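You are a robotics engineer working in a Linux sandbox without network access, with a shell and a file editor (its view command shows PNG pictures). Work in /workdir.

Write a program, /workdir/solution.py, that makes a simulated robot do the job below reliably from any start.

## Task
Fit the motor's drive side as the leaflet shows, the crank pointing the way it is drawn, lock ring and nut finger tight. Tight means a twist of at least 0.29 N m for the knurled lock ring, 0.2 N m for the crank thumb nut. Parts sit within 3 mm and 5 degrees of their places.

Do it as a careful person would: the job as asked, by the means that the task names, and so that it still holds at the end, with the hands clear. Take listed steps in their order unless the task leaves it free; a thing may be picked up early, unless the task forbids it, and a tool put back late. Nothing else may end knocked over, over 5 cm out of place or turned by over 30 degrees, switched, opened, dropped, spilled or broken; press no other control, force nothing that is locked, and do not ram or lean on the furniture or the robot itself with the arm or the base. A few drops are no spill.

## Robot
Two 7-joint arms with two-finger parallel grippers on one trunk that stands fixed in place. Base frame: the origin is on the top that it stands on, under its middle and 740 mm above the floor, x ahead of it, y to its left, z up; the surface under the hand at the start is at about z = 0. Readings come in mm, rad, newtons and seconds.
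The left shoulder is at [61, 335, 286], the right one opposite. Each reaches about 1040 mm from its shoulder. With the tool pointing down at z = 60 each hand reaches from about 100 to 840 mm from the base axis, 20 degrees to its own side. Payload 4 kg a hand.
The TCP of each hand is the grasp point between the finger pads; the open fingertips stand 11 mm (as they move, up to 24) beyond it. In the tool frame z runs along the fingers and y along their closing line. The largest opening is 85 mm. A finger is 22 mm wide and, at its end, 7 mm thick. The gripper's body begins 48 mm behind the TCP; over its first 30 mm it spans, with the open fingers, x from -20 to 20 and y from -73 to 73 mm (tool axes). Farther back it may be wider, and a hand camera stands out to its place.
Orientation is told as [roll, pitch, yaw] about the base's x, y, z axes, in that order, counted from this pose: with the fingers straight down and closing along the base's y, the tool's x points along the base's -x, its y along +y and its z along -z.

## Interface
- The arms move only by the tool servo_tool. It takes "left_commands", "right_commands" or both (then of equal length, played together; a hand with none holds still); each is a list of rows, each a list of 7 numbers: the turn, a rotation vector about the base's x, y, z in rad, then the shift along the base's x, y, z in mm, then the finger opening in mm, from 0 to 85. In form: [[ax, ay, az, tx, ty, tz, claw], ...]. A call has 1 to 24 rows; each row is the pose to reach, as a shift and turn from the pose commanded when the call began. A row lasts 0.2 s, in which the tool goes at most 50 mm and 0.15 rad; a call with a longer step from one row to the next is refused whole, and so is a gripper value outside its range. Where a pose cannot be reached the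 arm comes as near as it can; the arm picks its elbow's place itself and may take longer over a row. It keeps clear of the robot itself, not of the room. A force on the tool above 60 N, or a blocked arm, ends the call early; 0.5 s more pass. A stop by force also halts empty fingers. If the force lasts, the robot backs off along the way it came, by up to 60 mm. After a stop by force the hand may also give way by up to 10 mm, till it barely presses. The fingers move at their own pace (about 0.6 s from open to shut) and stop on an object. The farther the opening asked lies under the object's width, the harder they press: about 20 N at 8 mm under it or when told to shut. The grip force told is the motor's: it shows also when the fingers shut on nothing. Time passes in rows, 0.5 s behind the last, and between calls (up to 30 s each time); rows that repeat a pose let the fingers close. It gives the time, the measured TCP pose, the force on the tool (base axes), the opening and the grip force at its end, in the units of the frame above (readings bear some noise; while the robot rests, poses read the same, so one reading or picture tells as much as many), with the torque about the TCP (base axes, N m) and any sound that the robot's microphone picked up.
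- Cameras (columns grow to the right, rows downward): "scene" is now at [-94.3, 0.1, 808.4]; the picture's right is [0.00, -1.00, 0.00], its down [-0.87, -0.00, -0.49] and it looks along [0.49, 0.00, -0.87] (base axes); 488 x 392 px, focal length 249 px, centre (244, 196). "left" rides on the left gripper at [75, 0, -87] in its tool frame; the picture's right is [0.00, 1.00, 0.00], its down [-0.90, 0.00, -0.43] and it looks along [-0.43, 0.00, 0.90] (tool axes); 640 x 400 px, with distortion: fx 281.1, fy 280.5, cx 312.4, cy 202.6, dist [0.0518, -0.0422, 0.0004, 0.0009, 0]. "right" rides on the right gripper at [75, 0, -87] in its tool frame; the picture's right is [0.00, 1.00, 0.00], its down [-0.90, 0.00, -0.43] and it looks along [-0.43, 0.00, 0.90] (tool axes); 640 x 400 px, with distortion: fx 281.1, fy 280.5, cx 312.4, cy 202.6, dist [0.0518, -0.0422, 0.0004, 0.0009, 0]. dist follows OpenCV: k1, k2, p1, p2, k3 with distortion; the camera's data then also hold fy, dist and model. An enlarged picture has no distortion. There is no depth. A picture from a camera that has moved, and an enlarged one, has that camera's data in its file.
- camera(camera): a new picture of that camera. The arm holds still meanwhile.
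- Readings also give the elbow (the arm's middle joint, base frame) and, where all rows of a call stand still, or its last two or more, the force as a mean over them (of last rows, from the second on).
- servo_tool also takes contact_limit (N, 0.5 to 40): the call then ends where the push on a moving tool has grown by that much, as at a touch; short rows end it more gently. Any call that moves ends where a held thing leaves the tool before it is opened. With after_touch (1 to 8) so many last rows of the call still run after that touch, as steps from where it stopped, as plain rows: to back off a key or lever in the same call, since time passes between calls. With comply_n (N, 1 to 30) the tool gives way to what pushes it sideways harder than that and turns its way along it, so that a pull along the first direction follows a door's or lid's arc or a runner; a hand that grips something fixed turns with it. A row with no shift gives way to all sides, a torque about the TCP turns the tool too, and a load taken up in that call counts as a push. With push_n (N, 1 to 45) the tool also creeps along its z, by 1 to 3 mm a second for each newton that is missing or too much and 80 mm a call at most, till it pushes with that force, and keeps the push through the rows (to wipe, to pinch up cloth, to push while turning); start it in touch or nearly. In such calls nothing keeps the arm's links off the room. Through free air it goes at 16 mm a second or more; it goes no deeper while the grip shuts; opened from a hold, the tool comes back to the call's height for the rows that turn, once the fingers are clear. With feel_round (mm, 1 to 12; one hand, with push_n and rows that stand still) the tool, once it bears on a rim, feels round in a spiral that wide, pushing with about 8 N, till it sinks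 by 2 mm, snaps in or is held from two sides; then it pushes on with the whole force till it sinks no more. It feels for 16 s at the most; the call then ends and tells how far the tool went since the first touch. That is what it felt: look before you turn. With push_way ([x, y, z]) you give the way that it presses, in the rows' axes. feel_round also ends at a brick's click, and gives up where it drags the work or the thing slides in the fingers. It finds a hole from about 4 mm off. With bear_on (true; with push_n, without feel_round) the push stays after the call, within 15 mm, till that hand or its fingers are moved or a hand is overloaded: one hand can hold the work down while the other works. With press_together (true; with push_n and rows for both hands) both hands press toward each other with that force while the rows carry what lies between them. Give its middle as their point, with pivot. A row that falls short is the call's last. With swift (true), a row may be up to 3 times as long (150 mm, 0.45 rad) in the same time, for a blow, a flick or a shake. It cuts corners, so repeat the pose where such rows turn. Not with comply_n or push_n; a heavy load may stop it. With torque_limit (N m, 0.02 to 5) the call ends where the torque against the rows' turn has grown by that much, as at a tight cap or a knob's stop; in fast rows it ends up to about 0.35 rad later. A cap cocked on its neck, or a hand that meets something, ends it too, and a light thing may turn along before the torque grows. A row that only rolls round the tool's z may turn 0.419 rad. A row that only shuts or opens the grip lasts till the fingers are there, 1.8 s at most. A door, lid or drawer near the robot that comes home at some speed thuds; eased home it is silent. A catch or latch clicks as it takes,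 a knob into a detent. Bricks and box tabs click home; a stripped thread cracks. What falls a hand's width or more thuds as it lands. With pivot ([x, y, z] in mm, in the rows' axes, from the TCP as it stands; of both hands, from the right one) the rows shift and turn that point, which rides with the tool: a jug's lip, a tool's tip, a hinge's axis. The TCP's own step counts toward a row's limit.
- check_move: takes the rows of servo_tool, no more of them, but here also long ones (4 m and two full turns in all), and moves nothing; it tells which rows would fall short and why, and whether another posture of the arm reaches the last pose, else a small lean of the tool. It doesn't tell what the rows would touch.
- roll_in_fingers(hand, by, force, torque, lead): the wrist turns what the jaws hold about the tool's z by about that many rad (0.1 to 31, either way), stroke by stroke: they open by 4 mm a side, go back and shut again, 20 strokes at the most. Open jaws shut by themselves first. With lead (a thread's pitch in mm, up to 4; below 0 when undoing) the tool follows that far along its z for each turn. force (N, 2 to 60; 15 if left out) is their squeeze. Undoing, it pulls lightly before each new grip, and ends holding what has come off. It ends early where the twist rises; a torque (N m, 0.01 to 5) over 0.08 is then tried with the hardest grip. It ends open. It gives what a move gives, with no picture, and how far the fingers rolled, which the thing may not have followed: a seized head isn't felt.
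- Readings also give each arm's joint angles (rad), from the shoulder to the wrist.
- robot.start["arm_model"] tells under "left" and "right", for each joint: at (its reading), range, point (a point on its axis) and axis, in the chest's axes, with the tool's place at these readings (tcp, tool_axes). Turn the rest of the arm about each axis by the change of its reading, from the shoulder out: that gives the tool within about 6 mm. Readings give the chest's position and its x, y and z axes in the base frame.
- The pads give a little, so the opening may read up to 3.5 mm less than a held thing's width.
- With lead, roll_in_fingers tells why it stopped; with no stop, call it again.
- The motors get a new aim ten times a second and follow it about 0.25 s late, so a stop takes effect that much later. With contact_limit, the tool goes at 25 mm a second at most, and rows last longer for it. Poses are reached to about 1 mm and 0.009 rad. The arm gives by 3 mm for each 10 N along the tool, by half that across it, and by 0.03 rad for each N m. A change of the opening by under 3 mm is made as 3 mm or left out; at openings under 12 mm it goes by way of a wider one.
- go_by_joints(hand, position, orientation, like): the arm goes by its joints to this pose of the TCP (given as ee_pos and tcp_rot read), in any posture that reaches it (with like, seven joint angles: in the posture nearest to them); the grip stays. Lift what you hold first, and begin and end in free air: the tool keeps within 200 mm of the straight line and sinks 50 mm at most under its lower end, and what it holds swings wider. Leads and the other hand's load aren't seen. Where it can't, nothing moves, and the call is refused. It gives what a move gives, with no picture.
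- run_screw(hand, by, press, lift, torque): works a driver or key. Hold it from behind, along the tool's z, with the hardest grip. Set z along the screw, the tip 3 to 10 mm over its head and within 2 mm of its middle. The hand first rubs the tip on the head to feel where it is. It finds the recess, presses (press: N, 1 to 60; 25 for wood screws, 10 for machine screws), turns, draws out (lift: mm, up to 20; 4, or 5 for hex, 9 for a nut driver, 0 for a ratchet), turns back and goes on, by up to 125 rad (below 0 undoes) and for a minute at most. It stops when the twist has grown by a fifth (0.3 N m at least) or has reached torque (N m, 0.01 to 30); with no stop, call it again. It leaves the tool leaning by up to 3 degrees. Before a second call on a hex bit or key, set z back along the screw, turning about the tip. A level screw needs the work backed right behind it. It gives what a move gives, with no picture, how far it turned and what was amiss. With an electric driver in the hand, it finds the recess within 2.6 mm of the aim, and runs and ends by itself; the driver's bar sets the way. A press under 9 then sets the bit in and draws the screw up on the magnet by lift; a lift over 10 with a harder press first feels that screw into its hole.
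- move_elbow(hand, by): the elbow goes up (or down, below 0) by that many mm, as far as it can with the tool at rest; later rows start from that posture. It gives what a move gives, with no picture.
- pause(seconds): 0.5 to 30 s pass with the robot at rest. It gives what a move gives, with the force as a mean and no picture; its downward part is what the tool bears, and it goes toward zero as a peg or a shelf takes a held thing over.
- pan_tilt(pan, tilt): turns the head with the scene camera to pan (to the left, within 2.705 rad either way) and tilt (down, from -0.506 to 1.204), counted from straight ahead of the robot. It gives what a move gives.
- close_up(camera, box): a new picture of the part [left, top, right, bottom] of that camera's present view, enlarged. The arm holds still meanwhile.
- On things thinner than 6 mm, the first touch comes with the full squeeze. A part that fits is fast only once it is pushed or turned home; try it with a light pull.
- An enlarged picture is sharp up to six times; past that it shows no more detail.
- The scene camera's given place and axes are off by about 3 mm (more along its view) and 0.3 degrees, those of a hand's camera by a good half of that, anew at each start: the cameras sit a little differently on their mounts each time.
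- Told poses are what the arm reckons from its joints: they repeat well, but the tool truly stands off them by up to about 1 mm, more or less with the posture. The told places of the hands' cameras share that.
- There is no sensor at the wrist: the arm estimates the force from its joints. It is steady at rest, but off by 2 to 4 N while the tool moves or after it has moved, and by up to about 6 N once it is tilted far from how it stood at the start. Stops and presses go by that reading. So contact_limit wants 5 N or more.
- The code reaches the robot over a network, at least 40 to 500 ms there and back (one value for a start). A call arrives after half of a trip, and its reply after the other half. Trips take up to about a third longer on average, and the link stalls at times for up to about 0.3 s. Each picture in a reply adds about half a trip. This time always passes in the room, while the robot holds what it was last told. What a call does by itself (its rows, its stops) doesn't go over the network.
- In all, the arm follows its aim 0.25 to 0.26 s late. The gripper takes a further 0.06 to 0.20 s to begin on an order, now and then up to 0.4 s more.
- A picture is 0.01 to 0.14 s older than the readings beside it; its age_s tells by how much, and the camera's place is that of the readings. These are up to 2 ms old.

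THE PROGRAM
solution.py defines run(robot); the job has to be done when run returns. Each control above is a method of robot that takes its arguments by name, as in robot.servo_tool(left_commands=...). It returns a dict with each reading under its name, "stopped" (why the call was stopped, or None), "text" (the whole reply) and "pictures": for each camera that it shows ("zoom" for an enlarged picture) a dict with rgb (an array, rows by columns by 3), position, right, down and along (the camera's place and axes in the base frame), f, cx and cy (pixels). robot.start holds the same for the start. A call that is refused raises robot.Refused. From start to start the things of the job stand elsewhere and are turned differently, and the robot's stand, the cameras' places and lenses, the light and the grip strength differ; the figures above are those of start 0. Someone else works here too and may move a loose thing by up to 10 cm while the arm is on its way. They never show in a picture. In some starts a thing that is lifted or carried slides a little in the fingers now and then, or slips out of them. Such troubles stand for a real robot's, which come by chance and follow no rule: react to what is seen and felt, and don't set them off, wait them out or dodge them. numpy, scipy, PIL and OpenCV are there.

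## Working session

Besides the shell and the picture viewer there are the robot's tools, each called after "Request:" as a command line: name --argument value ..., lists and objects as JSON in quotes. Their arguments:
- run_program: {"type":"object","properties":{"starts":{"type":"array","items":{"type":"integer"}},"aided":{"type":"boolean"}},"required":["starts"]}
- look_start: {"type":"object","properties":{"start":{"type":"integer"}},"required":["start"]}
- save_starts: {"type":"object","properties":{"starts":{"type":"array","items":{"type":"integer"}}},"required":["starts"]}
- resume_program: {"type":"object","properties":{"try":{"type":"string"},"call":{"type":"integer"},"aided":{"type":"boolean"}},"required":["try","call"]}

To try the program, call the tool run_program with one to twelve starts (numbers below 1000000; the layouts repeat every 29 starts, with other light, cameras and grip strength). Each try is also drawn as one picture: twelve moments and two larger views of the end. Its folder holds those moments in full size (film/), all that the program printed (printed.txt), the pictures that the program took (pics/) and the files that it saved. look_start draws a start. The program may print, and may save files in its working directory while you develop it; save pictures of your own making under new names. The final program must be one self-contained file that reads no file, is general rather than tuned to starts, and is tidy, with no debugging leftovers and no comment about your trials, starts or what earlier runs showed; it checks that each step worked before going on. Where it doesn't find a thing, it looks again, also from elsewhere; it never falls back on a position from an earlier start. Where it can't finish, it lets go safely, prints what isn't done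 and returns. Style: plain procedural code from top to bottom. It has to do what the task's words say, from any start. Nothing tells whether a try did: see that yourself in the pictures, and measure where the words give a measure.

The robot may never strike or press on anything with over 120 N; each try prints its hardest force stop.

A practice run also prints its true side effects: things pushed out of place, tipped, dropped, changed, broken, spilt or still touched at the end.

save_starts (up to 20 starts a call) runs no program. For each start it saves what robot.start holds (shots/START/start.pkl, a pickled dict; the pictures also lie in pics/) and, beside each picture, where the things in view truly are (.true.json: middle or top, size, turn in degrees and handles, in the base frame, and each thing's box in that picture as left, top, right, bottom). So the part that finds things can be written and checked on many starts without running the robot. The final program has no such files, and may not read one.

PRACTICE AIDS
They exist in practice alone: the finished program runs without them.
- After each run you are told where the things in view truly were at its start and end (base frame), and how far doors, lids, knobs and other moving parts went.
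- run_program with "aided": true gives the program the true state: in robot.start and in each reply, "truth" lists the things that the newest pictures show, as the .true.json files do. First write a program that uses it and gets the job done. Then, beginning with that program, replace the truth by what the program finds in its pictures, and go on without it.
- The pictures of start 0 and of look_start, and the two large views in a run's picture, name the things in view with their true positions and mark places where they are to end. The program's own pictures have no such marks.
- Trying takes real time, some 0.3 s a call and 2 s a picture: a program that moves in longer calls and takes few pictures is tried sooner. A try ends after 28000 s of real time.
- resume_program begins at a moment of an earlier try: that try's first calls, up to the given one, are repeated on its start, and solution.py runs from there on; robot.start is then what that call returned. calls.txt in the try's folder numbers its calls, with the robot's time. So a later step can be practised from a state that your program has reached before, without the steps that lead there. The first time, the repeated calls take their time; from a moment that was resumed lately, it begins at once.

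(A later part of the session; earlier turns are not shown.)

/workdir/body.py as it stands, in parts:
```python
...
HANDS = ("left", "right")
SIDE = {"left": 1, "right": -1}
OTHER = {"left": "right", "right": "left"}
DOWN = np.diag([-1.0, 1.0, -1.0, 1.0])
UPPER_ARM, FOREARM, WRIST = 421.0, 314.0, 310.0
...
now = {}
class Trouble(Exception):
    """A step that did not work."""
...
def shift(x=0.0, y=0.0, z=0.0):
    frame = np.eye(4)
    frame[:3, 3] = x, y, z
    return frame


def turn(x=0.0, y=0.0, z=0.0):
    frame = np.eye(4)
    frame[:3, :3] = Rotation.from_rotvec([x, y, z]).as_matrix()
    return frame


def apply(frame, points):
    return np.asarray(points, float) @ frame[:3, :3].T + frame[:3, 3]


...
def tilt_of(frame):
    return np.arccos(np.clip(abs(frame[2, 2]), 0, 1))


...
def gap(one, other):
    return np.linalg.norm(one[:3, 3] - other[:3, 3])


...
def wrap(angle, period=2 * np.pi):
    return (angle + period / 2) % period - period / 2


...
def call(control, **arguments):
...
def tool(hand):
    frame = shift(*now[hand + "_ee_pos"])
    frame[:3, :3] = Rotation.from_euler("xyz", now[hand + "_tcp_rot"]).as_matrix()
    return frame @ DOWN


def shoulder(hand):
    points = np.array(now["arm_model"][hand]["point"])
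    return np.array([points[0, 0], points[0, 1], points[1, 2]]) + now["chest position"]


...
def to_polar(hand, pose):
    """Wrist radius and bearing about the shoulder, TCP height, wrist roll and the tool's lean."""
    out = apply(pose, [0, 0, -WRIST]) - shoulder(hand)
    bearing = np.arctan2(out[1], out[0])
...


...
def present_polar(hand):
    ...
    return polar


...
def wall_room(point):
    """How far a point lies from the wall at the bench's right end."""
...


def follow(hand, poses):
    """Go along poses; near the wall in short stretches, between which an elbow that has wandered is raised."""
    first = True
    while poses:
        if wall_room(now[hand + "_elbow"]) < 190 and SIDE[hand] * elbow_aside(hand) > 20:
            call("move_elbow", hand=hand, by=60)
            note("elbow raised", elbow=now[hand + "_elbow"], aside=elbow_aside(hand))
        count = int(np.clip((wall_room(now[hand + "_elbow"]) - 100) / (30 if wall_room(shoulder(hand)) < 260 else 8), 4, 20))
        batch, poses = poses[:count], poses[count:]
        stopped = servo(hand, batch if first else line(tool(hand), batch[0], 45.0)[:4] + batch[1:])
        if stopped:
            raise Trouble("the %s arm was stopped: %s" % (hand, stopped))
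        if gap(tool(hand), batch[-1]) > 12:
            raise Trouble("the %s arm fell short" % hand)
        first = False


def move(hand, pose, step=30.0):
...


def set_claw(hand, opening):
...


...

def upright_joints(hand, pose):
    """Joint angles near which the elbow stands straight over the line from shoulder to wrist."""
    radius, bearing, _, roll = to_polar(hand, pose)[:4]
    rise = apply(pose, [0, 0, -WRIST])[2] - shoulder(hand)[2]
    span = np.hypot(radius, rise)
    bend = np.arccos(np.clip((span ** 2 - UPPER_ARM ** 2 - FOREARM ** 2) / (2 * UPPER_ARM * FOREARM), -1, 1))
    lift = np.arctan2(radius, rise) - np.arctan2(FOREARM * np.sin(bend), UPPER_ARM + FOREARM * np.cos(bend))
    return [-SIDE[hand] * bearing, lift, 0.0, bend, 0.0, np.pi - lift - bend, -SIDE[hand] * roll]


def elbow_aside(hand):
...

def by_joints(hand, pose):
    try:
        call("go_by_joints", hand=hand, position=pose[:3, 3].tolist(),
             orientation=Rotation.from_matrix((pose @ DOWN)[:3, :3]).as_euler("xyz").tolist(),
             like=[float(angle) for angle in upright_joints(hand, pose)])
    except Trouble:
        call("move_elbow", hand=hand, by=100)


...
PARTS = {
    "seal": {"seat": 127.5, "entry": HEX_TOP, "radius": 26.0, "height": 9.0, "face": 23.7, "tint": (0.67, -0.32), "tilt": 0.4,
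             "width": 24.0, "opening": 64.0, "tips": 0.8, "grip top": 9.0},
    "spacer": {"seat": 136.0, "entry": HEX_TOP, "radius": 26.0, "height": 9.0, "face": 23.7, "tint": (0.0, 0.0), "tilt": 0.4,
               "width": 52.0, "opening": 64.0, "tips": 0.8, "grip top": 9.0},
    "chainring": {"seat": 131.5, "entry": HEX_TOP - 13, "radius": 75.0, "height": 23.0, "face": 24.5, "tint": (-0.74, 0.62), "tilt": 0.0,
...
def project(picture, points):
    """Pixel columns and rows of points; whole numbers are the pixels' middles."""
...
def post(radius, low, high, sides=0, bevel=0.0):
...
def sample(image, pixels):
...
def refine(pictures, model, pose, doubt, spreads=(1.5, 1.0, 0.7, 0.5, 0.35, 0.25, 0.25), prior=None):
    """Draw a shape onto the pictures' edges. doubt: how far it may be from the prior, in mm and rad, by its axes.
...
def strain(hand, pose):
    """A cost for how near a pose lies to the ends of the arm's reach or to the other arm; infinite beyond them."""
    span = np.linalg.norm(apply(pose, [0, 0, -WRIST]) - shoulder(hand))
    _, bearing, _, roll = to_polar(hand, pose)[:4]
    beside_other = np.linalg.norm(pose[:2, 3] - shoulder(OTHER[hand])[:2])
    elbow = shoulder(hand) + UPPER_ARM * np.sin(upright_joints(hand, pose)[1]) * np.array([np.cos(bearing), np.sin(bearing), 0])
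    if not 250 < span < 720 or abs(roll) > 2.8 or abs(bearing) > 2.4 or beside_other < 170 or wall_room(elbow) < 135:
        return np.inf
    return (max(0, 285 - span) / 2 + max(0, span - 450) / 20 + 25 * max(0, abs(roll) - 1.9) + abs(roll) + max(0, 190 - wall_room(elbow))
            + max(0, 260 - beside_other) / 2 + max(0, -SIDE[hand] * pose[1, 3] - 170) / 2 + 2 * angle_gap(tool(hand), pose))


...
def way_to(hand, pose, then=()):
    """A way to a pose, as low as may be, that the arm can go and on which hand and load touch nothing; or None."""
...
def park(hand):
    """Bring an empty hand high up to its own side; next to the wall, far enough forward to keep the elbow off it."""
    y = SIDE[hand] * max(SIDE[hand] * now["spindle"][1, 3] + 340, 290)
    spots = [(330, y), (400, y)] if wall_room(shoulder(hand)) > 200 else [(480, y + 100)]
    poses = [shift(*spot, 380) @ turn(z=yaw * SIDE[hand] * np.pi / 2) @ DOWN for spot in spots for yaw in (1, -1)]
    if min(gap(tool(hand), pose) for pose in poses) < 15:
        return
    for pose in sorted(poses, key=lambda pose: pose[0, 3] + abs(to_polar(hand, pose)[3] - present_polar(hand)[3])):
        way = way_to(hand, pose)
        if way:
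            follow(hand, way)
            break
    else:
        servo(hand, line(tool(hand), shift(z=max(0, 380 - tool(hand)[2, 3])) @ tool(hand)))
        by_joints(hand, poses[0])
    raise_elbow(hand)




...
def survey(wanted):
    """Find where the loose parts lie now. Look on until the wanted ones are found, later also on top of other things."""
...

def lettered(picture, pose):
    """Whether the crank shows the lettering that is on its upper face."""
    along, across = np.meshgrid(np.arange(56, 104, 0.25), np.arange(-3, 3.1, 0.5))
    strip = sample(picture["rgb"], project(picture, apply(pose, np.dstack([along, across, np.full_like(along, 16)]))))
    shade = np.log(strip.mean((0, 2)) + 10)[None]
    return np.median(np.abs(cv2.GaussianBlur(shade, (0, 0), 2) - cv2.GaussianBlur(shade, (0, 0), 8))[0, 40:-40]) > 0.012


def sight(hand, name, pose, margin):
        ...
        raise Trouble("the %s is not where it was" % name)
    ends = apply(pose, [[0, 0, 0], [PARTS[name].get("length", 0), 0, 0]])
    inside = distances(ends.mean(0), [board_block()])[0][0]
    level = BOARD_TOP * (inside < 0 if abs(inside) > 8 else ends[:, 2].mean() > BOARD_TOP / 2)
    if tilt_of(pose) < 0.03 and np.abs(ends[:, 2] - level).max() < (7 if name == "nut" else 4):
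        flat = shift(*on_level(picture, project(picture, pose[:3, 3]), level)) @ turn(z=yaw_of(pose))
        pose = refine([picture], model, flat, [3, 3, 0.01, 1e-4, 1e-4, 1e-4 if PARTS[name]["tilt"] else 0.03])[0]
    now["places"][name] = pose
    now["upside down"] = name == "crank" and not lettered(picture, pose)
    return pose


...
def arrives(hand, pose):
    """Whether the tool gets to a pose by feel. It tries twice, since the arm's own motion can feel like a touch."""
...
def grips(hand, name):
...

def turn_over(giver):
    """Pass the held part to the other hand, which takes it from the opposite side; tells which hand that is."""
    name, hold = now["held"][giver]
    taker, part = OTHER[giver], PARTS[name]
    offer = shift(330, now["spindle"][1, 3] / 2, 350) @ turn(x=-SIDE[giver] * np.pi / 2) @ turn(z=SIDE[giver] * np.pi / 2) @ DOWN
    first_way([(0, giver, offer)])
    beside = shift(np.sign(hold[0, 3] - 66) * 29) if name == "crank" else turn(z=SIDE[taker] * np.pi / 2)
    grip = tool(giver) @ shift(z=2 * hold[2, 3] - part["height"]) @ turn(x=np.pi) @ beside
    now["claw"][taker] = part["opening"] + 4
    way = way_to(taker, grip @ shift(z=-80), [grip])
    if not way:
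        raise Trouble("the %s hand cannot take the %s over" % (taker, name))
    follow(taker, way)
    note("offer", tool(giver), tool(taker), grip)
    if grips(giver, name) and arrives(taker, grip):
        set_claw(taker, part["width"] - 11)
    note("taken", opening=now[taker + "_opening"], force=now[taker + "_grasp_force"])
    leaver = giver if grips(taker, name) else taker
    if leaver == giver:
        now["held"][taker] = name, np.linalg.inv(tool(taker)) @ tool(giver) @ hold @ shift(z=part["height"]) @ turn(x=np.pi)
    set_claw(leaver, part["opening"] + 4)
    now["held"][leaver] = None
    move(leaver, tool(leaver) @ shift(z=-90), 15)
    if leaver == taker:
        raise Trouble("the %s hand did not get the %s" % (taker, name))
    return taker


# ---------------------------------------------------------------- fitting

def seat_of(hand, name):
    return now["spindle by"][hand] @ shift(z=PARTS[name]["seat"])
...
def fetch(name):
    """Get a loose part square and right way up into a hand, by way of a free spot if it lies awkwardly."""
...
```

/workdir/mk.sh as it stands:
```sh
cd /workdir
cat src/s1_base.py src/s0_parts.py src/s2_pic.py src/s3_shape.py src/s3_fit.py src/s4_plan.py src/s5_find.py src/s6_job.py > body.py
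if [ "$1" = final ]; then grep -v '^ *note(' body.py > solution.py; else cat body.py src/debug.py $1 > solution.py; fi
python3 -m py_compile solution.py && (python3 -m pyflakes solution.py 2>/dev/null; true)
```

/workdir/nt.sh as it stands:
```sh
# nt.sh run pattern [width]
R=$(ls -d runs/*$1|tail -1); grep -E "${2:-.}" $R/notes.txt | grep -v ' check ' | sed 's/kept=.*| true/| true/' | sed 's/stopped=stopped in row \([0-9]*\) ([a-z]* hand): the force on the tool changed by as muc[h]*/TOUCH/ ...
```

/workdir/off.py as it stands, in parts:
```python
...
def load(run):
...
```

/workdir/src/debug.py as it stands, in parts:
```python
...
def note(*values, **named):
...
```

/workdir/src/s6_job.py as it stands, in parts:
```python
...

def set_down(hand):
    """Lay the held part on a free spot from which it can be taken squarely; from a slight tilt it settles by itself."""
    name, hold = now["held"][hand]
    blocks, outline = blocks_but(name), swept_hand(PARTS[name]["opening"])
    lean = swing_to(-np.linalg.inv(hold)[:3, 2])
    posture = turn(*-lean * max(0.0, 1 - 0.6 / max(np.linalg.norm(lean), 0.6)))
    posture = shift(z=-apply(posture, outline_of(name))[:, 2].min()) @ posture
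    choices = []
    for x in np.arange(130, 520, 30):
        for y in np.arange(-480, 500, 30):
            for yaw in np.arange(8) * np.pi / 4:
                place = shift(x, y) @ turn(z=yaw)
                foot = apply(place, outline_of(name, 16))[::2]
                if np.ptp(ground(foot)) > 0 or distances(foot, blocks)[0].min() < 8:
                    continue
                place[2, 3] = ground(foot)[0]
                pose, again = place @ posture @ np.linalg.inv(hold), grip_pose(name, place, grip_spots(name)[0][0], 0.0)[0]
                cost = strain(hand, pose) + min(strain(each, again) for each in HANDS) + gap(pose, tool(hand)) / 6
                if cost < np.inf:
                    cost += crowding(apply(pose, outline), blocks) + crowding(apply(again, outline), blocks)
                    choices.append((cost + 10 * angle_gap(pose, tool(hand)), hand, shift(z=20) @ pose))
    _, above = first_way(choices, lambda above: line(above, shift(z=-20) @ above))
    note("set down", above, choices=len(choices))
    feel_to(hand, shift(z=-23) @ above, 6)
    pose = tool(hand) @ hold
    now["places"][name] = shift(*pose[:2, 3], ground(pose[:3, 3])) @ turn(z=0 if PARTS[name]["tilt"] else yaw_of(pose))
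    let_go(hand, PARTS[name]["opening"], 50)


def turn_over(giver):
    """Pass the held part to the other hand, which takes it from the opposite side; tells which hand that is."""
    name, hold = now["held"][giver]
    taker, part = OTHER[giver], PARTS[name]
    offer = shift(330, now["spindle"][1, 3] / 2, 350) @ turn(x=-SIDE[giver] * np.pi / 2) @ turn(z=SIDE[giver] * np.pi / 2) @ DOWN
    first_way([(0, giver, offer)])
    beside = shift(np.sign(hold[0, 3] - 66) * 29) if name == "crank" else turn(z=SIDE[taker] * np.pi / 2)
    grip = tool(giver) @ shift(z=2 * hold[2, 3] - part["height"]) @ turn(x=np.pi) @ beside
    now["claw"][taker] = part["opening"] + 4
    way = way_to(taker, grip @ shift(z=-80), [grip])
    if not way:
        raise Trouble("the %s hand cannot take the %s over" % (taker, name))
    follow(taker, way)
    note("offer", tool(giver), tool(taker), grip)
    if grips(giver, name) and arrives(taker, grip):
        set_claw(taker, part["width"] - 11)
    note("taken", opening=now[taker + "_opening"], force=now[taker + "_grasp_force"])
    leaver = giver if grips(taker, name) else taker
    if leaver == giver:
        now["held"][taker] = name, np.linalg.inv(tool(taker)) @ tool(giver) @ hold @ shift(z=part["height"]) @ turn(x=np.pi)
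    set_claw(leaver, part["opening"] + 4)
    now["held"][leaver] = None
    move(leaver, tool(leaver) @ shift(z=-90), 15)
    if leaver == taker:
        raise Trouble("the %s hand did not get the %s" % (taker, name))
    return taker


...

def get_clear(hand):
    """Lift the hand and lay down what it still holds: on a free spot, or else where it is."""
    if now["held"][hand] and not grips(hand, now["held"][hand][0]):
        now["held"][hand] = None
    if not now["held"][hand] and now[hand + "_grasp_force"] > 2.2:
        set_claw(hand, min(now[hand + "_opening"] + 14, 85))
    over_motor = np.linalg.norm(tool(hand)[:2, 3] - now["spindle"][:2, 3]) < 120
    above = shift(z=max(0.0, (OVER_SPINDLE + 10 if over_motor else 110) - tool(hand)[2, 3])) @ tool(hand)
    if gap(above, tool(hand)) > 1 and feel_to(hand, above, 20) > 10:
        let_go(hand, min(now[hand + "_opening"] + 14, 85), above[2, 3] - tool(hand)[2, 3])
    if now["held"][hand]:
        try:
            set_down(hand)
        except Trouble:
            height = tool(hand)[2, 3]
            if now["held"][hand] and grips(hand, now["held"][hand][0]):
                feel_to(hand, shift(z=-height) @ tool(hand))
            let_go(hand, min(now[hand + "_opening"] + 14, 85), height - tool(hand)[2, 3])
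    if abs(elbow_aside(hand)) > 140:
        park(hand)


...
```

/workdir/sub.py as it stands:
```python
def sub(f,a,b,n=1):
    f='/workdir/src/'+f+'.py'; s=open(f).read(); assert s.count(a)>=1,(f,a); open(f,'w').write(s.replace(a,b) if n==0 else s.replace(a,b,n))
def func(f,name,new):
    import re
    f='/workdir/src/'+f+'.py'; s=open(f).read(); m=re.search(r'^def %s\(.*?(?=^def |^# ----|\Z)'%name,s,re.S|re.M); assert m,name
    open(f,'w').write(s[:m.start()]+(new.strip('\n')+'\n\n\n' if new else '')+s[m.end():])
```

View /workdir/pics/a.png

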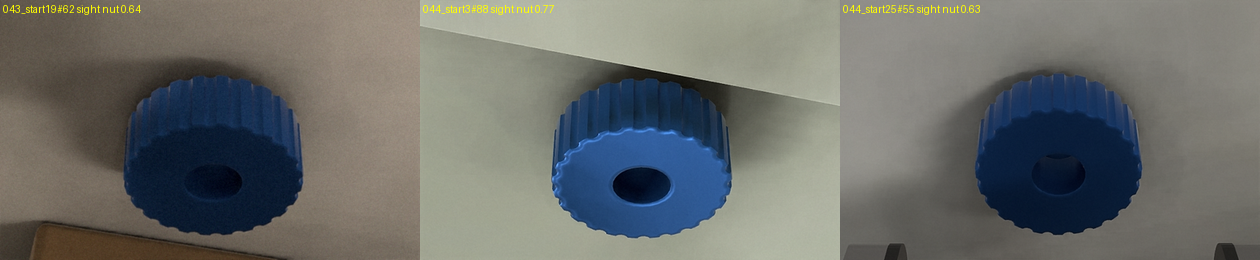

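```bash
cd /workdir && cat > e1.py <<'E'
from sub import *
func('s5_find','lettered','''def upside_down(picture, name, pose):
    """Whether the nut shows the boss that belongs under it, or the crank lacks the lettering of its upper face."""
    if name == "nut":
        return refine([picture], post(8.2, 13.7, 17.6), pose, [0.5, 0.5, 1, 0.01, 0.01, 0.01], (0.7, 0.5, 0.35, 0.25))[1] > 0.33
    if name == "crank":
        along, across = np.meshgrid(np.arange(56, 104, 0.25), np.arange(-3, 3.1, 0.5))
        strip = sample(picture["rgb"], project(picture, apply(pose, np.dstack([along, across, np.full_like(along, 16)]))))
        shade = np.log(strip.mean((0, 2)) + 10)[None]
        return np.median(np.abs(cv2.GaussianBlur(shade, (0, 0), 2) - cv2.GaussianBlur(shade, (0, 0), 8))[0, 40:-40]) < 0.012
    return False
''')
sub('s5_find','now["upside down"] = name == "crank" and not lettered(picture, pose)','now["upside down"] = upside_down(picture, name, pose)')
sub('s1_base','''        count = int(np.clip((wall_room(now[hand + "_elbow"]) - 100) / (30 if wall_room(shoulder(hand)) < 260 else 8), 4, 20))
''','''        lively = wall_room(shoulder(hand)) < 260 or abs(elbow_aside(hand)) > 100 or max(map(tilt_of, poses[:20])) > 0.9
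        count = int(np.clip((wall_room(now[hand + "_elbow"]) - 100) / (30 if lively else 8), 4, 20))
''')
sub('s6_job','''    beside = shift(np.sign(hold[0, 3] - 66) * 29) if name == "crank" else turn(z=SIDE[taker] * np.pi / 2)
    grip = tool(giver) @ shift(z=2 * hold[2, 3] - part["height"]) @ turn(x=np.pi) @ beside
''','''    beside = shift(np.sign(hold[0, 3] - 66) * 29) if name == "crank" else turn(z=SIDE[taker] * np.pi / 2)
    through = part["height"] + 4 * (name == "nut")
    grip = tool(giver) @ shift(z=2 * hold[2, 3] - through) @ turn(x=np.pi) @ beside
''')
sub('s6_job','''@ hold @ shift(z=part["height"]) @ turn(x=np.pi)''','''@ hold @ shift(z=through) @ turn(x=np.pi)''')
sub('s6_job','''        set_down(hand)
    raise Trouble("the %s does not sit square''','''        get_clear(hand)
    raise Trouble("the %s does not sit square''')
E
python3 e1.py; grep -n "def fetch" -A16 src/s6_job.py
```

```text
345:def fetch(name):
346-    """Get a loose part square and right way up into a hand, by way of a free spot if it lies awkwardly."""
347-    for _ in range(4):
348-        if name not in now["places"]:
349-            survey([name])
350-        if name not in now["places"]:
351-            raise Trouble("the %s is not to be seen" % name)
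352-        hand = take(name)
353-        if fit_for_fitting(hand):
354-            check_hold(hand)
355-        if fit_for_fitting(hand):
356-            if not now["upside down"]:
357-                return hand
358-            hand = turn_over(hand)
359-        get_clear(hand)
360-    raise Trouble("the %s does not sit square in the fingers" % name)
361-
```

```bash
cd /workdir && cat > e1.py <<'E'
from sub import *
sub('s6_job','''        get_clear(hand)
    raise Trouble("the %s does not sit square''','''        set_down(hand)
        get_clear(hand)
    raise Trouble("the %s does not sit square''')
E
python3 e1.py; cat > t6.py <<'E'
WHICH='044_start24'
def test(hand):
    survey(PARTS)
    for name in ('crank','nut'):
        try:
            hand=fetch(name)
            hand=turn_over(hand)
            set_down(hand); get_clear(hand)
            note('FLIPPED ON PURPOSE')
            hand=fetch(name)
            note('FETCHED')
            set_down(hand); get_clear(hand)
        except Trouble as t:
            note('TROUBLE %s'%t)
            for h in HANDS: get_clear(h)
E
python3 rs.py t6.py 044_start24
```

```text
(no output)
```

Request:
resume_program --try "runs/044_start24" --call 23 --aided true

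```text
start 24: the program ran to its end; ended at 131 s after 67 calls; force stops 0; side effects: none; picture: runs/046_start24/film.png
truly, at the start (base frame, mm): dust seal middle [226.0, 346.0, 10.0], turned -39.0 degrees; chainring spacer middle [267.0, -100.0, 14.0], turned 12.0 degrees; dished chainring middle [415.0, 225.0, 21.0], turned -78.0 degrees; chain guard middle [449.0, -271.0, 20.0], turned -30.0 degrees; spindle bush middle [226.0, -357.0, 5.0], turned 86.0 degrees; short crank middle [149.0, 188.0, 9.0], turned 108.0 degrees; knurled lock ring middle [284.0, -202.0, 15.0], turned -97.0 degrees; crank thumb nut middle [153.0, -138.0, 7.0], turned -98.0 degrees; motor leaflet middle [625.0, 260.0, 133.0], turned -90.0 degrees; cradled motor middle [405.0, -5.0, 113.0], turned -90.0 degrees; drive kit board middle [375.0, -10.0, 5.0], turned -90.0 degrees
truly, at the end (base frame, mm): dust seal middle [226.0, 346.0, 10.0], turned -39.0 degrees; chainring spacer middle [267.0, -100.0, 14.0], turned 12.0 degrees; dished chainring middle [415.0, 225.0, 21.0], turned -78.0 degrees; chain guard middle [449.0, -271.0, 20.0], turned -30.0 degrees; spindle bush middle [226.0, -357.0, 5.0], turned 86.0 degrees; short crank middle [190.0, 18.0, 9.0], turned -90.0 degrees; knurled lock ring middle [284.0, -202.0, 15.0], turned -97.0 degrees; crank thumb nut middle [279.0, 152.0, 16.0], turned 127.0 degrees; motor leaflet middle [625.0, 260.0, 133.0], turned -90.0 degrees; cradled motor middle [405.0, -5.0, 113.0], turned -90.0 degrees
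END fitted 0 t 131 real 261 cpu 15
```

```bash
cd /workdir && sh nt.sh 046_start24 "." 190 | tail -n +9
```

```text
54 #1 hover right [151.3 181.2 144.7] tilt(0.0 -0.0) yaw 107.7 best=75.29 lean=0.00 elbow=48.03 
54 #2 sight crank [172.0 118.3 -2.6] tilt(0.9 0.0) yaw 108.0 0.67  | true [149.0, 188.0, 9.0] t0 y108.0 err [ 0.1  0.5 -1.4]
56 #2 hover right [151.6 180.8 144.7] tilt(-0.0 -0.0) yaw 108.0 best=74.04 lean=0.00 elbow=48.67 
57 #3 sight crank [172.2 118.4 -2.6] tilt(0.8 0.3) yaw 108.0 0.69  | true [149.0, 188.0, 9.0] t0 y108.0 err [ 0.4  0.6 -1.6]
60 #3 feel_to short=0.76 stopped= force=[0.0, 1.3, 0.6] 
61 #3 shut opening=26.80 force=29.20 
62 #4 hold crank [171.7 118.7 48.0] tilt(0.7 0.2) yaw 107.9 0.42 | true [149.0, 188.0, 59.0] t0 y108.0 err [ 0.   1.  -1.1]
72 #4 elbow raised elbow=[342.8, -545.1, 512.1] aside=-274.64 
74 #4 TROUBLE the right arm was stopped: stopped in row 5 (right hand): the arm was blocked (upper arm on something outside); the commanded pose is now the measured one 
77 #4 elbow raised elbow=[300.1, -532.1, 566.9] aside=-231.12 
83 #4 set down [190.2 25.0 45.9] tilt(0.7 0.0) yaw -89.8 choices=142 
84 #4 feel_to short=1.53 TOUCH force=[-1.8, 1.4, -0.9] 
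98 #4 hover left [153.2 -136.8 146.5] tilt(0.0 -0.0) yaw -150.0 best=29.55 lean=0.00 elbow=14.04 
98 #5 sight nut [154.1 -137.6 5.1] tilt(-0.2 -0.4) yaw 0.0 0.56  | true [153.0, -138.0, 7.0] t0 y-98.0 err [1.  0.4 5.1]
99 #5 hover left [152.4 -138.5 146.5] tilt(0.0 -0.0) yaw -150.0 best=28.50 lean=0.00 elbow=13.25 
101 #6 sight nut [153.7 -137.8 3.2] tilt(-0.2 0.1) yaw 0.0 0.61  | true [153.0, -138.0, 7.0] t0 y-98.0 err [0.7 0.3 3.2]
104 #6 feel_to short=0.79 stopped= force=[0.2, 0.6, 0.0] 
105 #6 shut opening=27.60 force=27.60 
106 #7 hold nut [152.5 -138.1 52.2] tilt(0.2 0.4) yaw 0.0 0.57 | true [153.0, -138.0, 58.0] t1 y-98.0 err [-0.5 -0.2  1.2]
112 #7 TROUBLE the right hand cannot take the nut over 
118 #7 set down [280.1 151.1 54.0] tilt(0.0 0.2) yaw 75.1 choices=486 
120 #7 feel_to short=3.83 TOUCH force=[-1.1, 2.0, 1.2] 
```

```bash
cd /workdir && python3 - <<'E'
import pickle,numpy as np
s=pickle.load(open('shots/0/start.pkl','rb'))
np.set_printoptions(precision=3,suppress=True)
for h in('left','right'):
    m=s['arm_model'][h]
    for k,v in m.items(): print(h,k,np.array(v))
E
```

```text
left at [ 0.198  0.088 -0.419  1.452  0.036  1.606  2.527]
left range [[-3.054  3.054]
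 [-2.199  2.199]
 [-3.054  3.054]
 [ 0.035  2.531]
 [-3.054  3.054]
 [-2.042  2.042]
 [-3.054  3.054]]
left point [[  60.   330.  -128.3]
 [  61.1  335.3    0. ]
 [  80.4  337.9  209.6]
 [  94.9  329.   419.4]
 [ 261.4  203.8  427.5]
 [ 347.8  142.6  431.6]
 [ 348.1  142.3  264.1]]
left axis [[ 0.     0.    -1.   ]
 [ 0.197  0.98   0.   ]
 [ 0.086 -0.017  0.996]
 [ 0.577  0.816 -0.036]
 [ 0.817 -0.576  0.038]
 [ 0.576  0.817  0.   ]
 [ 0.002 -0.001 -1.   ]]
left slides [False False False False False False False]
left tcp [348.4 142.1 122.1]
left tool_axes [[-1.    -0.001 -0.002]
 [-0.001  1.    -0.001]
 [ 0.002 -0.001 -1.   ]]
right at [-0.27   0.315 -0.927  1.443  0.25   1.508  2.493]
right range [[-3.054  3.054]
 [-2.199  2.199]
 [-3.054  3.054]
 [ 0.035  2.531]
 [-3.054  3.054]
 [-2.042  2.042]
 [-3.054  3.054]]
right point [[  60.  -330.  -128.3]
 [  58.6 -335.2    0. ]
 [ 119.7 -358.7  200.1]
 [ 178.8 -371.1  401.7]
 [ 340.9 -240.5  390.1]
 [ 425.1 -176.5  383.4]
 [ 424.8 -176.3  216. ]]
right axis [[ 0.     0.     1.   ]
 [ 0.267  0.964  0.   ]
 [-0.298  0.083 -0.951]
 [-0.573  0.781  0.248]
 [-0.795 -0.603  0.063]
 [-0.604  0.797  0.001]
 [ 0.001 -0.     1.   ]]
right slides [False False False False False False False]
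right tcp [ 424.8 -176.3   73.9]
right tool_axes [[-1.     0.     0.001]
 [ 0.     1.     0.   ]
 [-0.001  0.    -1.   ]]
```

```bash
cd /workdir && cat > e1.py <<'E'
from sub import *
func('s1_base','upright_joints','''def lift_and_bend(hand, pose):
    """The upper arm's angle from the upright and the elbow's angle, with the elbow straight over the line to the wrist."""
    out = apply(pose, [0, 0, -WRIST]) - shoulder(hand)
    bend = np.arccos(np.clip((out @ out - UPPER_ARM ** 2 - FOREARM ** 2) / (2 * UPPER_ARM * FOREARM), -1, 1))
    return np.arctan2(np.hypot(*out[:2]), out[2]) - np.arctan2(FOREARM * np.sin(bend), UPPER_ARM + FOREARM * np.cos(bend)), bend


def upright_joints(hand, pose):
    bearing, (lift, bend) = to_polar(hand, pose)[1], lift_and_bend(hand, pose)
    twist, flex, spin = Rotation.from_matrix((turn(y=-lift - bend) @ turn(z=-bearing) @ pose)[:3, :3]).as_euler("ZYZ")
    return [-SIDE[hand] * bearing, lift, 0.0, bend, SIDE[hand] * twist, flex, SIDE[hand] * wrap(spin + np.pi)]
''')
sub('s4_plan','upright_joints(hand, pose)[1]','lift_and_bend(hand, pose)[0]')
sub('s1_base',' or abs(elbow_aside(hand)) > 100 or max(map(tilt_of, poses[:20])) > 0.9',' or abs(elbow_aside(hand)) > 100')
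sub('s1_base','call("move_elbow", hand=hand, by=60)','call("move_elbow", hand=hand, by=120)')
sub('s4_plan','''    for pose in sorted(poses, key=lambda pose: pose[0, 3] + abs(to_polar(hand, pose)[3] - present_polar(hand)[3])):
        way = way_to(hand, pose)
''','''    poses.sort(key=lambda pose: pose[0, 3] + abs(to_polar(hand, pose)[3] - present_polar(hand)[3]))
    for pose in poses if tilt_of(tool(hand)) < 1.2 else ():
        way = way_to(hand, pose)
''')
sub('s4_plan','"""Bring an empty hand high','"""Bring a hand high')
func('s6_job','turn_over','''def turn_over(giver):
    """Pass the held part to the other hand, which takes it from the opposite side; tells which hand that is."""
    name, hold = now["held"][giver]
    taker, part = OTHER[giver], PARTS[name]
    now["claw"][taker] = part["opening"] + 4
    park(taker)
    set_claw(taker, part["opening"] + 4)
    park(giver)
    by_joints(giver, shift(330, now["spindle"][1, 3] + 30, 400) @ turn(x=-SIDE[giver] * np.pi / 2) @ turn(z=SIDE[giver] * np.pi / 2) @ DOWN)
    beside = shift(np.sign(hold[0, 3] - 66) * 29) if name == "crank" else turn(z=SIDE[taker] * np.pi / 2)
    through = part["height"] + 4 * (name == "nut")
    grip = tool(giver) @ shift(z=2 * hold[2, 3] - through) @ turn(x=np.pi) @ beside
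    if tilt_of(grip) > 1.5:
        by_joints(taker, grip @ shift(z=-110))
    note("offer", tool(giver), tool(taker), grip, elbows=[elbow_aside(giver), elbow_aside(taker)], q=now[giver + "_joint angles"], r=now[taker + "_joint angles"])
    if gap(tool(taker), grip @ shift(z=-110)) < 10 and grips(giver, name) and arrives(taker, grip):
        set_claw(taker, part["width"] - 11)
    note("taken", opening=now[taker + "_opening"], force=now[taker + "_grasp_force"])
    leaver = giver if grips(taker, name) else taker
    if leaver == giver:
        now["held"][taker] = name, np.linalg.inv(tool(taker)) @ tool(giver) @ hold @ shift(z=through) @ turn(x=np.pi)
    set_claw(leaver, part["opening"] + 4)
    now["held"][leaver] = None
    if gap(tool(taker), tool(giver)) < 100:
        move(leaver, tool(leaver) @ shift(z=-90), 15)
    park(leaver)
    park(OTHER[leaver])
    if leaver == taker:
        raise Trouble("the %s hand did not get the %s" % (taker, name))
    return taker
''')
sub('s6_job','''        set_down(hand)
        get_clear(hand)
    raise''','''        set_down(hand)
    raise''')
E
python3 e1.py; python3 rs.py t6.py 044_start24; cat > n2.py <<'E'
exec(open('off.py').read())
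s=pickle.load(open('shots/0/start.pkl','rb')); now.update(s)
for h in HANDS: print(np.round(upright_joints(h,tool(h)),2), s[h+'_joint angles'])
for h in HANDS:
    p=shift(330,0,400) @ turn(x=-SIDE[h] * np.pi / 2) @ turn(z=SIDE[h] * np.pi / 2) @ DOWN
    print(h,np.round(upright_joints(h,p),2), np.round(upright_joints(h,p@turn(z=SIDE[h]*np.pi/2)),2), np.round(upright_joints(h,p@turn(z=-SIDE[h]*np.pi/2)),2))
    for yaw in (1,-1): print(np.round(upright_joints(h,shift(330,SIDE[h]*340, 380) @ turn(z=yaw * SIDE[h] * np.pi / 2) @ DOWN),2))
E
python3 n2.py
```

```text
[ 0.58  0.07  0.    1.46 -0.    1.61  2.56] [0.199, 0.087, -0.419, 1.452, 0.037, 1.606, 2.527]
[ 0.4   0.2   0.    1.46 -0.    1.48  2.74] [-0.271, 0.314, -0.927, 1.443, 0.25, 1.508, 2.492]
left [ 0.07  0.33  0.    2.37 -1.64  1.54  2.7 ] [ 0.07  0.33  0.    2.37 -1.64  1.54 -2.01] [ 0.07  0.33  0.    2.37 -1.64  1.54  1.13]
[-0.04 -0.1   0.    1.72  0.    1.52  1.61]
[-0.04 -0.1   0.    1.72  0.    1.52 -1.53]
right [ 0.07  0.33  0.    2.37 -1.64  1.54  2.7 ] [ 0.07  0.33  0.    2.37 -1.64  1.54 -2.01] [ 0.07  0.33  0.    2.37 -1.64  1.54  1.13]
[-0.04 -0.1   0.    1.72 -0.    1.52  1.61]
[-0.04 -0.1   0.    1.72 -0.    1.52 -1.53]
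```

```bash
cd /workdir && cat > e1.py <<'E'
from sub import *
sub('s6_job','''shift(330, now["spindle"][1, 3] + 30, 400) @ turn(x=-SIDE[giver] * np.pi / 2) @ turn(z=SIDE[giver] * np.pi / 2) @ DOWN)''','''shift(380, now["spindle"][1, 3] + 30, 410) @ turn(x=-SIDE[giver] * np.pi / 2) @ turn(z=-SIDE[giver] * np.pi / 2) @ DOWN)''')
sub('s6_job','''    now["claw"][taker] = part["opening"] + 4
    park(taker)
''','''    park(taker)
''')
E
python3 e1.py; python3 rs.py t6.py 044_start24
```

```text
(no output)
```

Request:
resume_program --try "runs/044_start24" --call 23 --aided true

```text
start 24: the program ran to its end; ended at 168 s after 85 calls; force stops 0; side effects: none; picture: runs/047_start24/film.png
truly, at the start (base frame, mm): dust seal middle [226.0, 346.0, 10.0], turned -39.0 degrees; chainring spacer middle [267.0, -100.0, 14.0], turned 12.0 degrees; dished chainring middle [415.0, 225.0, 21.0], turned -78.0 degrees; chain guard middle [449.0, -271.0, 20.0], turned -30.0 degrees; spindle bush middle [226.0, -357.0, 5.0], turned 86.0 degrees; short crank middle [149.0, 188.0, 9.0], turned 108.0 degrees; knurled lock ring middle [284.0, -202.0, 15.0], turned -97.0 degrees; crank thumb nut middle [153.0, -138.0, 7.0], turned -98.0 degrees; motor leaflet middle [625.0, 260.0, 133.0], turned -90.0 degrees; cradled motor middle [405.0, -5.0, 113.0], turned -90.0 degrees; drive kit board middle [375.0, -10.0, 5.0], turned -90.0 degrees
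truly, at the end (base frame, mm): dust seal middle [226.0, 346.0, 10.0], turned -39.0 degrees; chainring spacer middle [267.0, -100.0, 14.0], turned 12.0 degrees; dished chainring middle [415.0, 225.0, 21.0], turned -78.0 degrees; chain guard middle [449.0, -271.0, 20.0], turned -30.0 degrees; spindle bush middle [226.0, -357.0, 5.0], turned 86.0 degrees; short crank middle [281.0, 165.0, 17.0], turned 89.0 degrees; knurled lock ring middle [284.0, -202.0, 15.0], turned -97.0 degrees; crank thumb nut middle [340.0, 390.0, 7.0], turned -8.0 degrees; motor leaflet middle [625.0, 260.0, 133.0], turned -90.0 degrees; cradled motor middle [405.0, -5.0, 113.0], turned -90.0 degrees; drive kit board middle [375.0, -10.0, 5.0], turned -90.0 degrees; orange shop t-shirt middle [563.0, 751.0, 46.0], its own corners (two of the hem, then the upper outer ends) [[677.0, 745.0, 7.0], [545.0, 727.0, 6.0], [662.0, 852.0, 11.0], [633.0, 682.0, 6.0]], the middle of its top edge [430.0, 778.0, 8.0], 13% lying open; shirt crate middle [550.0, 760.0, 55.0], turned -90.0 degrees; folded orange t-shirt middle [183.0, 786.0, 29.0], turned -89.0 degrees; folded orange t-shirt middle [200.0, 791.0, 9.0], turned -91.0 degrees
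solution.py:1554: UserWarning: Gimbal lock detected. Setting third angle to zero since it is not possible to uniquely determine all angles.
  hand=turn_over(hand)
solution.py:1361: UserWarning: Gimbal lock detected. Setting third angle to zero since it is not possible to uniquely determine all angles.
  hand = turn_over(hand)
END fitted 0 t 168 real 247 cpu 18
```

```bash
cd /workdir && sh nt.sh 047_start24 "." 250 | tail -n +9
```

```text
55 #1 hover right [151.3 181.2 144.7] tilt(0.0 -0.0) yaw 107.7 best=75.32 lean=0.00 elbow=49.55 
55 #2 sight crank [172.1 118.3 -2.7] tilt(1.1 -0.2) yaw 108.0 0.67  | true [149.0, 188.0, 9.0] t0 y108.0 err [ 0.2  0.5 -1.4]
57 #2 hover right [151.7 180.7 144.7] tilt(0.0 -0.0) yaw 108.0 best=74.00 lean=0.00 elbow=48.97 
59 #3 sight crank [172.4 118.5 -2.4] tilt(0.8 0.3) yaw 108.0 0.67  | true [149.0, 188.0, 9.0] t0 y108.0 err [ 0.6  0.7 -1.4]
62 #3 feel_to short=0.89 stopped= force=[-0.6, 1.0, 0.3] 
63 #3 shut opening=26.80 force=28.60 
64 #4 hold crank [172.2 118.9 47.9] tilt(0.7 0.4) yaw 108.1 0.42 | true [149.0, 189.0, 59.0] t0 y108.0 err [ 0.3  0.1 -1.2]
83 #4 offer [380.2 -5.3 409.9] tilt(89.8 0.4) yaw 90.2 [380.4 139.7 438.7] tilt(-90.0 -0.3) yaw -89.8 [380.4 29.2 438.7] tilt(89.9 0.1) yaw -89.9 elbows=[-6.94, 3.18] q=[0.04, 0.38, -0.01, 2.21, -1.6, 1.54, -0.56] r=[-0.35, 0.34, 0.02, 2.11, -1.29, 1
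88 #4 feel_to short=0.75 stopped= force=[0.4, 2.7, -0.9] 
90 #4 taken opening=24.90 force=28.10 
109 #4 set down [336.5 390.8 46.9] tilt(0.0 0.5) yaw 179.9 choices=142 
111 #4 feel_to short=4.26 TOUCH force=[-1.7, 0.7, 1.7] 
114 #4 feel_to short=0.44 stopped= force=[-0.8, 0.0, -1.6] 
114 #4 FLIPPED ON PURPOSE 
116 #4 hover left [364.8 389.3 144.7] tilt(0.0 -0.0) yaw 179.6 best=0.21 lean=0.00 elbow=6.46 
116 #5 sight crank [430.6 390.6 -2.4] tilt(-0.2 0.7) yaw -180.0 0.61  | true [356.0, 391.0, 8.0] t179 y-180.0 err [ 0.8 -0.4 -0.5]
118 #5 hover left [365.0 390.5 144.7] tilt(0.0 -0.0) yaw 180.0 best=0.21 lean=0.00 elbow=5.60 
119 #6 sight crank [430.7 390.0 -2.3] tilt(-1.8 0.6) yaw -180.0 0.54  | true [356.0, 391.0, 8.0] t179 y-180.0 err [ 0.8 -0.7 -0.5]
122 #6 feel_to short=0.75 stopped= force=[0.9, 1.7, -0.1] 
123 #6 shut opening=26.80 force=29.40 
124 #7 hold crank [430.7 390.5 47.0] tilt(-1.2 -0.5) yaw -179.5 0.35 | true [356.0, 390.0, 57.0] t179 y-180.0 err [ 0.6 -0.  -1.7]
130 #7 offer [329.7 305.2 380.0] tilt(0.1 0.2) yaw 90.1 [330.4 -374.9 380.2] tilt(0.1 -0.1) yaw 90.0 [329.7 276.2 346.1] tilt(0.1 0.2) yaw -89.9 elbows=[-7.65, -8.89] q=[-0.22, -0.1, -0.27, 1.71, -0.02, 1.53, 1.52] r=[-0.09, -0.1, 0.07, 1.72, 0.0, 1.
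130 #7 taken opening=46.00 force=0.10 
131 #7 TROUBLE the right hand did not get the crank 
136 #7 set down [280.0 156.1 56.1] tilt(1.0 0.5) yaw 89.5 choices=150 
137 #7 feel_to short=1.43 stopped= force=[-0.3, 0.7, -1.4] 
143 #7 hover left [153.2 -136.8 146.5] tilt(0.0 -0.0) yaw 90.0 best=25.82 lean=0.00 elbow=70.87 
143 #8 sight nut [152.9 -140.3 4.9] tilt(-0.5 -0.2) yaw -0.0 0.60  | true [153.0, -138.0, 7.0] t0 y-98.0 err [-0.1 -2.3  4.9]
144 #8 hover left [152.8 -138.6 146.5] tilt(-0.0 -0.0) yaw 90.0 best=26.73 lean=0.00 elbow=71.13 
146 #9 sight nut [153.1 -140.0 3.1] tilt(-0.2 0.2) yaw 0.0 0.64  | true [153.0, -138.0, 7.0] t0 y-98.0 err [ 0.1 -2.   3.1]
148 #9 feel_to short=0.66 stopped= force=[0.2, 1.5, -0.2] 
149 #9 shut opening=27.60 force=27.20 
151 #10 hold nut [154.8 -139.0 51.1] tilt(0.1 -0.2) yaw -0.0 0.54 | true [155.0, -138.0, 57.0] t1 y-98.0 err [-0.2 -1.   1.1]
158 #10 offer [329.7 304.1 380.0] tilt(-0.1 0.0) yaw 89.6 [330.3 -375.0 380.2] tilt(0.1 -0.1) yaw 89.9 [329.7 304.0 345.2] tilt(-0.1 0.0) yaw 179.6 elbows=[-2.92, -8.91] q=[-0.11, -0.1, -0.18, 1.72, -0.02, 1.52, 1.52] r=[-0.09, -0.1, 0.07, 1.72, 0.0,
158 #10 taken opening=46.00 force=0.10 
159 #10 TROUBLE the right hand did not get the nut 
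164 #10 set down [340.1 389.6 46.4] tilt(-0.3 -0.3) yaw -179.7 choices=525 
166 #10 feel_to short=3.04 TOUCH force=[-1.5, 1.0, 0.8] 
```

```bash
cd /workdir && grep -n -i "joints\|elbow\|refus" runs/047_start24/calls.txt | cut -c1-330; cat runs/047_start24/printed.txt | head
```

```text
3:3 7.0 s go_by_joints
46:46 78.7 s go_by_joints
47:47 83.3 s go_by_joints
53:53 97.8 s go_by_joints
55:55 103.8 s go_by_joints
77:77 130.0 s move_elbow
100:100 158.1 s move_elbow
solution.py:1554: UserWarning: Gimbal lock detected. Setting third angle to zero since it is not possible to uniquely determine all angles.
  hand=turn_over(hand)
solution.py:1361: UserWarning: Gimbal lock detected. Setting third angle to zero since it is not possible to uniquely determine all angles.
  hand = turn_over(hand)
END fitted 0 t 168 real 247 cpu 18
```

```bash
cd /workdir && cat > t7.py <<'E'
WHICH='044_start24'
def test(hand):
    g='left'
    for roll,x,z in ((-90,380,410),(-80,380,410),(-70,380,380)):
        pose=shift(x, now["spindle"][1, 3] + 30, z) @ turn(x=-SIDE[g] * np.pi / 2) @ turn(z=SIDE[g] * np.radians(roll)) @ DOWN
        try:
            r=call("go_by_joints", hand=g, position=pose[:3, 3].tolist(),
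             orientation=Rotation.from_matrix((pose @ DOWN)[:3, :3]).as_euler("xyz").tolist(),
             like=[float(angle) for angle in upright_joints(g, pose)])
            note('ok',tool(g),q=now['left_joint angles']); break
        except Trouble as t: note('refused %s'%t,like=upright_joints(g,pose),e=Rotation.from_matrix((pose @ DOWN)[:3, :3]).as_euler("xyz"))
E
python3 rs.py t7.py 044_start24
```

```text
(no output)
```

Request:
resume_program --try "runs/047_start24" --call 76

```text
start 24: the program ran to its end; ended at 130 s after 6 calls; force stops 0; side effects: drive crank is still touched; picture: runs/048_start24/film.png
truly, at the start (base frame, mm): dust seal middle [226.0, 346.0, 10.0], turned -39.0 degrees; chainring spacer middle [267.0, -100.0, 14.0], turned 12.0 degrees; dished chainring middle [415.0, 225.0, 21.0], turned -78.0 degrees; chain guard middle [449.0, -271.0, 20.0], turned -30.0 degrees; spindle bush middle [226.0, -357.0, 5.0], turned 86.0 degrees; short crank middle [149.0, 188.0, 9.0], turned 108.0 degrees; knurled lock ring middle [284.0, -202.0, 15.0], turned -97.0 degrees; crank thumb nut middle [153.0, -138.0, 7.0], turned -98.0 degrees; motor leaflet middle [625.0, 260.0, 133.0], turned -90.0 degrees; cradled motor middle [405.0, -5.0, 113.0], turned -90.0 degrees; drive kit board middle [375.0, -10.0, 5.0], turned -90.0 degrees
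truly, at the end (base frame, mm): dust seal middle [226.0, 346.0, 10.0], turned -39.0 degrees; chainring spacer middle [267.0, -100.0, 14.0], turned 12.0 degrees; dished chainring middle [415.0, 225.0, 21.0], turned -78.0 degrees; chain guard middle [449.0, -271.0, 20.0], turned -30.0 degrees; spindle bush middle [226.0, -357.0, 5.0], turned 86.0 degrees; short crank middle [329.0, 314.0, 363.0], turned 90.0 degrees; knurled lock ring middle [284.0, -202.0, 15.0], turned -97.0 degrees; crank thumb nut middle [153.0, -138.0, 7.0], turned -98.0 degrees; motor leaflet middle [625.0, 260.0, 133.0], turned -90.0 degrees; cradled motor middle [405.0, -5.0, 113.0], turned -90.0 degrees
solution.py:1530: UserWarning: Gimbal lock detected. Setting third angle to zero since it is not possible to uniquely determine all angles.
  try: _run(robot)
END fitted 0 t 129 real 160 cpu 0
```

```bash
cd /workdir && cat runs/048_start24/notes.txt
```

```text
129 #-1 refused go_by_joints was refused: it found no way there; nothing moved like=[0.08, 0.38, 0.0, 2.21, -1.64, 1.53, -0.55] e=[-1.57, -1.57, 0.0] 
129 #-1 refused go_by_joints was refused: it found no way there; nothing moved like=[0.08, 0.38, 0.0, 2.21, -1.64, 1.53, -0.73] e=[-1.57, -1.4, -0.0] 
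129 #-1 refused go_by_joints was refused: it found no way there; nothing moved like=[0.08, 0.46, 0.0, 2.24, -1.64, 1.54, -0.79] e=[-1.57, -1.22, -0.0] 
```

```bash
cd /workdir && cat > e1.py <<'E'
from sub import *
sub('s6_job','''shift(380, now["spindle"][1, 3] + 30, 410) @ turn(x=-SIDE[giver] * np.pi / 2) @ turn(z=-SIDE[giver] * np.pi / 2) @ DOWN)''','''shift(380, now["spindle"][1, 3] + 30, 500) @ turn(x=-SIDE[giver] * np.pi / 2) @ turn(z=-SIDE[giver] * 1.45) @ DOWN)''')
sub('s1_base','''    except Trouble:
        call("move_elbow", hand=hand, by=100)''','''    except Trouble:
        note("joints refused", tool(hand), pose)
        call("move_elbow", hand=hand, by=100)''')
E
python3 e1.py; python3 rs.py t6.py 044_start24
```

```text
(no output)
```

Request:
resume_program --try "runs/044_start24" --call 23 --aided true

```text
start 24: the program ran to its end; ended at 168 s after 85 calls; force stops 0; side effects: none; picture: runs/049_start24/film.png
truly, at the start (base frame, mm): dust seal middle [226.0, 346.0, 10.0], turned -39.0 degrees; chainring spacer middle [267.0, -100.0, 14.0], turned 12.0 degrees; dished chainring middle [415.0, 225.0, 21.0], turned -78.0 degrees; chain guard middle [449.0, -271.0, 20.0], turned -30.0 degrees; spindle bush middle [226.0, -357.0, 5.0], turned 86.0 degrees; short crank middle [149.0, 188.0, 9.0], turned 108.0 degrees; knurled lock ring middle [284.0, -202.0, 15.0], turned -97.0 degrees; crank thumb nut middle [153.0, -138.0, 7.0], turned -98.0 degrees; motor leaflet middle [625.0, 260.0, 133.0], turned -90.0 degrees; cradled motor middle [405.0, -5.0, 113.0], turned -90.0 degrees; drive kit board middle [375.0, -10.0, 5.0], turned -90.0 degrees
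truly, at the end (base frame, mm): dust seal middle [226.0, 346.0, 10.0], turned -39.0 degrees; chainring spacer middle [267.0, -100.0, 14.0], turned 12.0 degrees; dished chainring middle [415.0, 225.0, 21.0], turned -78.0 degrees; chain guard middle [449.0, -271.0, 20.0], turned -30.0 degrees; spindle bush middle [226.0, -357.0, 5.0], turned 86.0 degrees; short crank middle [280.0, 165.0, 17.0], turned 90.0 degrees; knurled lock ring middle [284.0, -202.0, 15.0], turned -97.0 degrees; crank thumb nut middle [340.0, 390.0, 7.0], turned -8.0 degrees; motor leaflet middle [625.0, 260.0, 133.0], turned -90.0 degrees; cradled motor middle [405.0, -5.0, 113.0], turned -90.0 degrees; drive kit board middle [375.0, -10.0, 5.0], turned -90.0 degrees; orange shop t-shirt middle [563.0, 751.0, 46.0], its own corners (two of the hem, then the upper outer ends) [[677.0, 745.0, 7.0], [545.0, 727.0, 6.0], [662.0, 852.0, 11.0], [633.0, 682.0, 6.0]], the middle of its top edge [430.0, 778.0, 8.0], 13% lying open; folded orange t-shirt middle [183.0, 786.0, 29.0], turned -89.0 degrees; shirt crate middle [550.0, 760.0, 55.0], turned -90.0 degrees; folded orange t-shirt middle [200.0, 791.0, 9.0], turned -91.0 degrees
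END fitted 0 t 168 real 242 cpu 18
```

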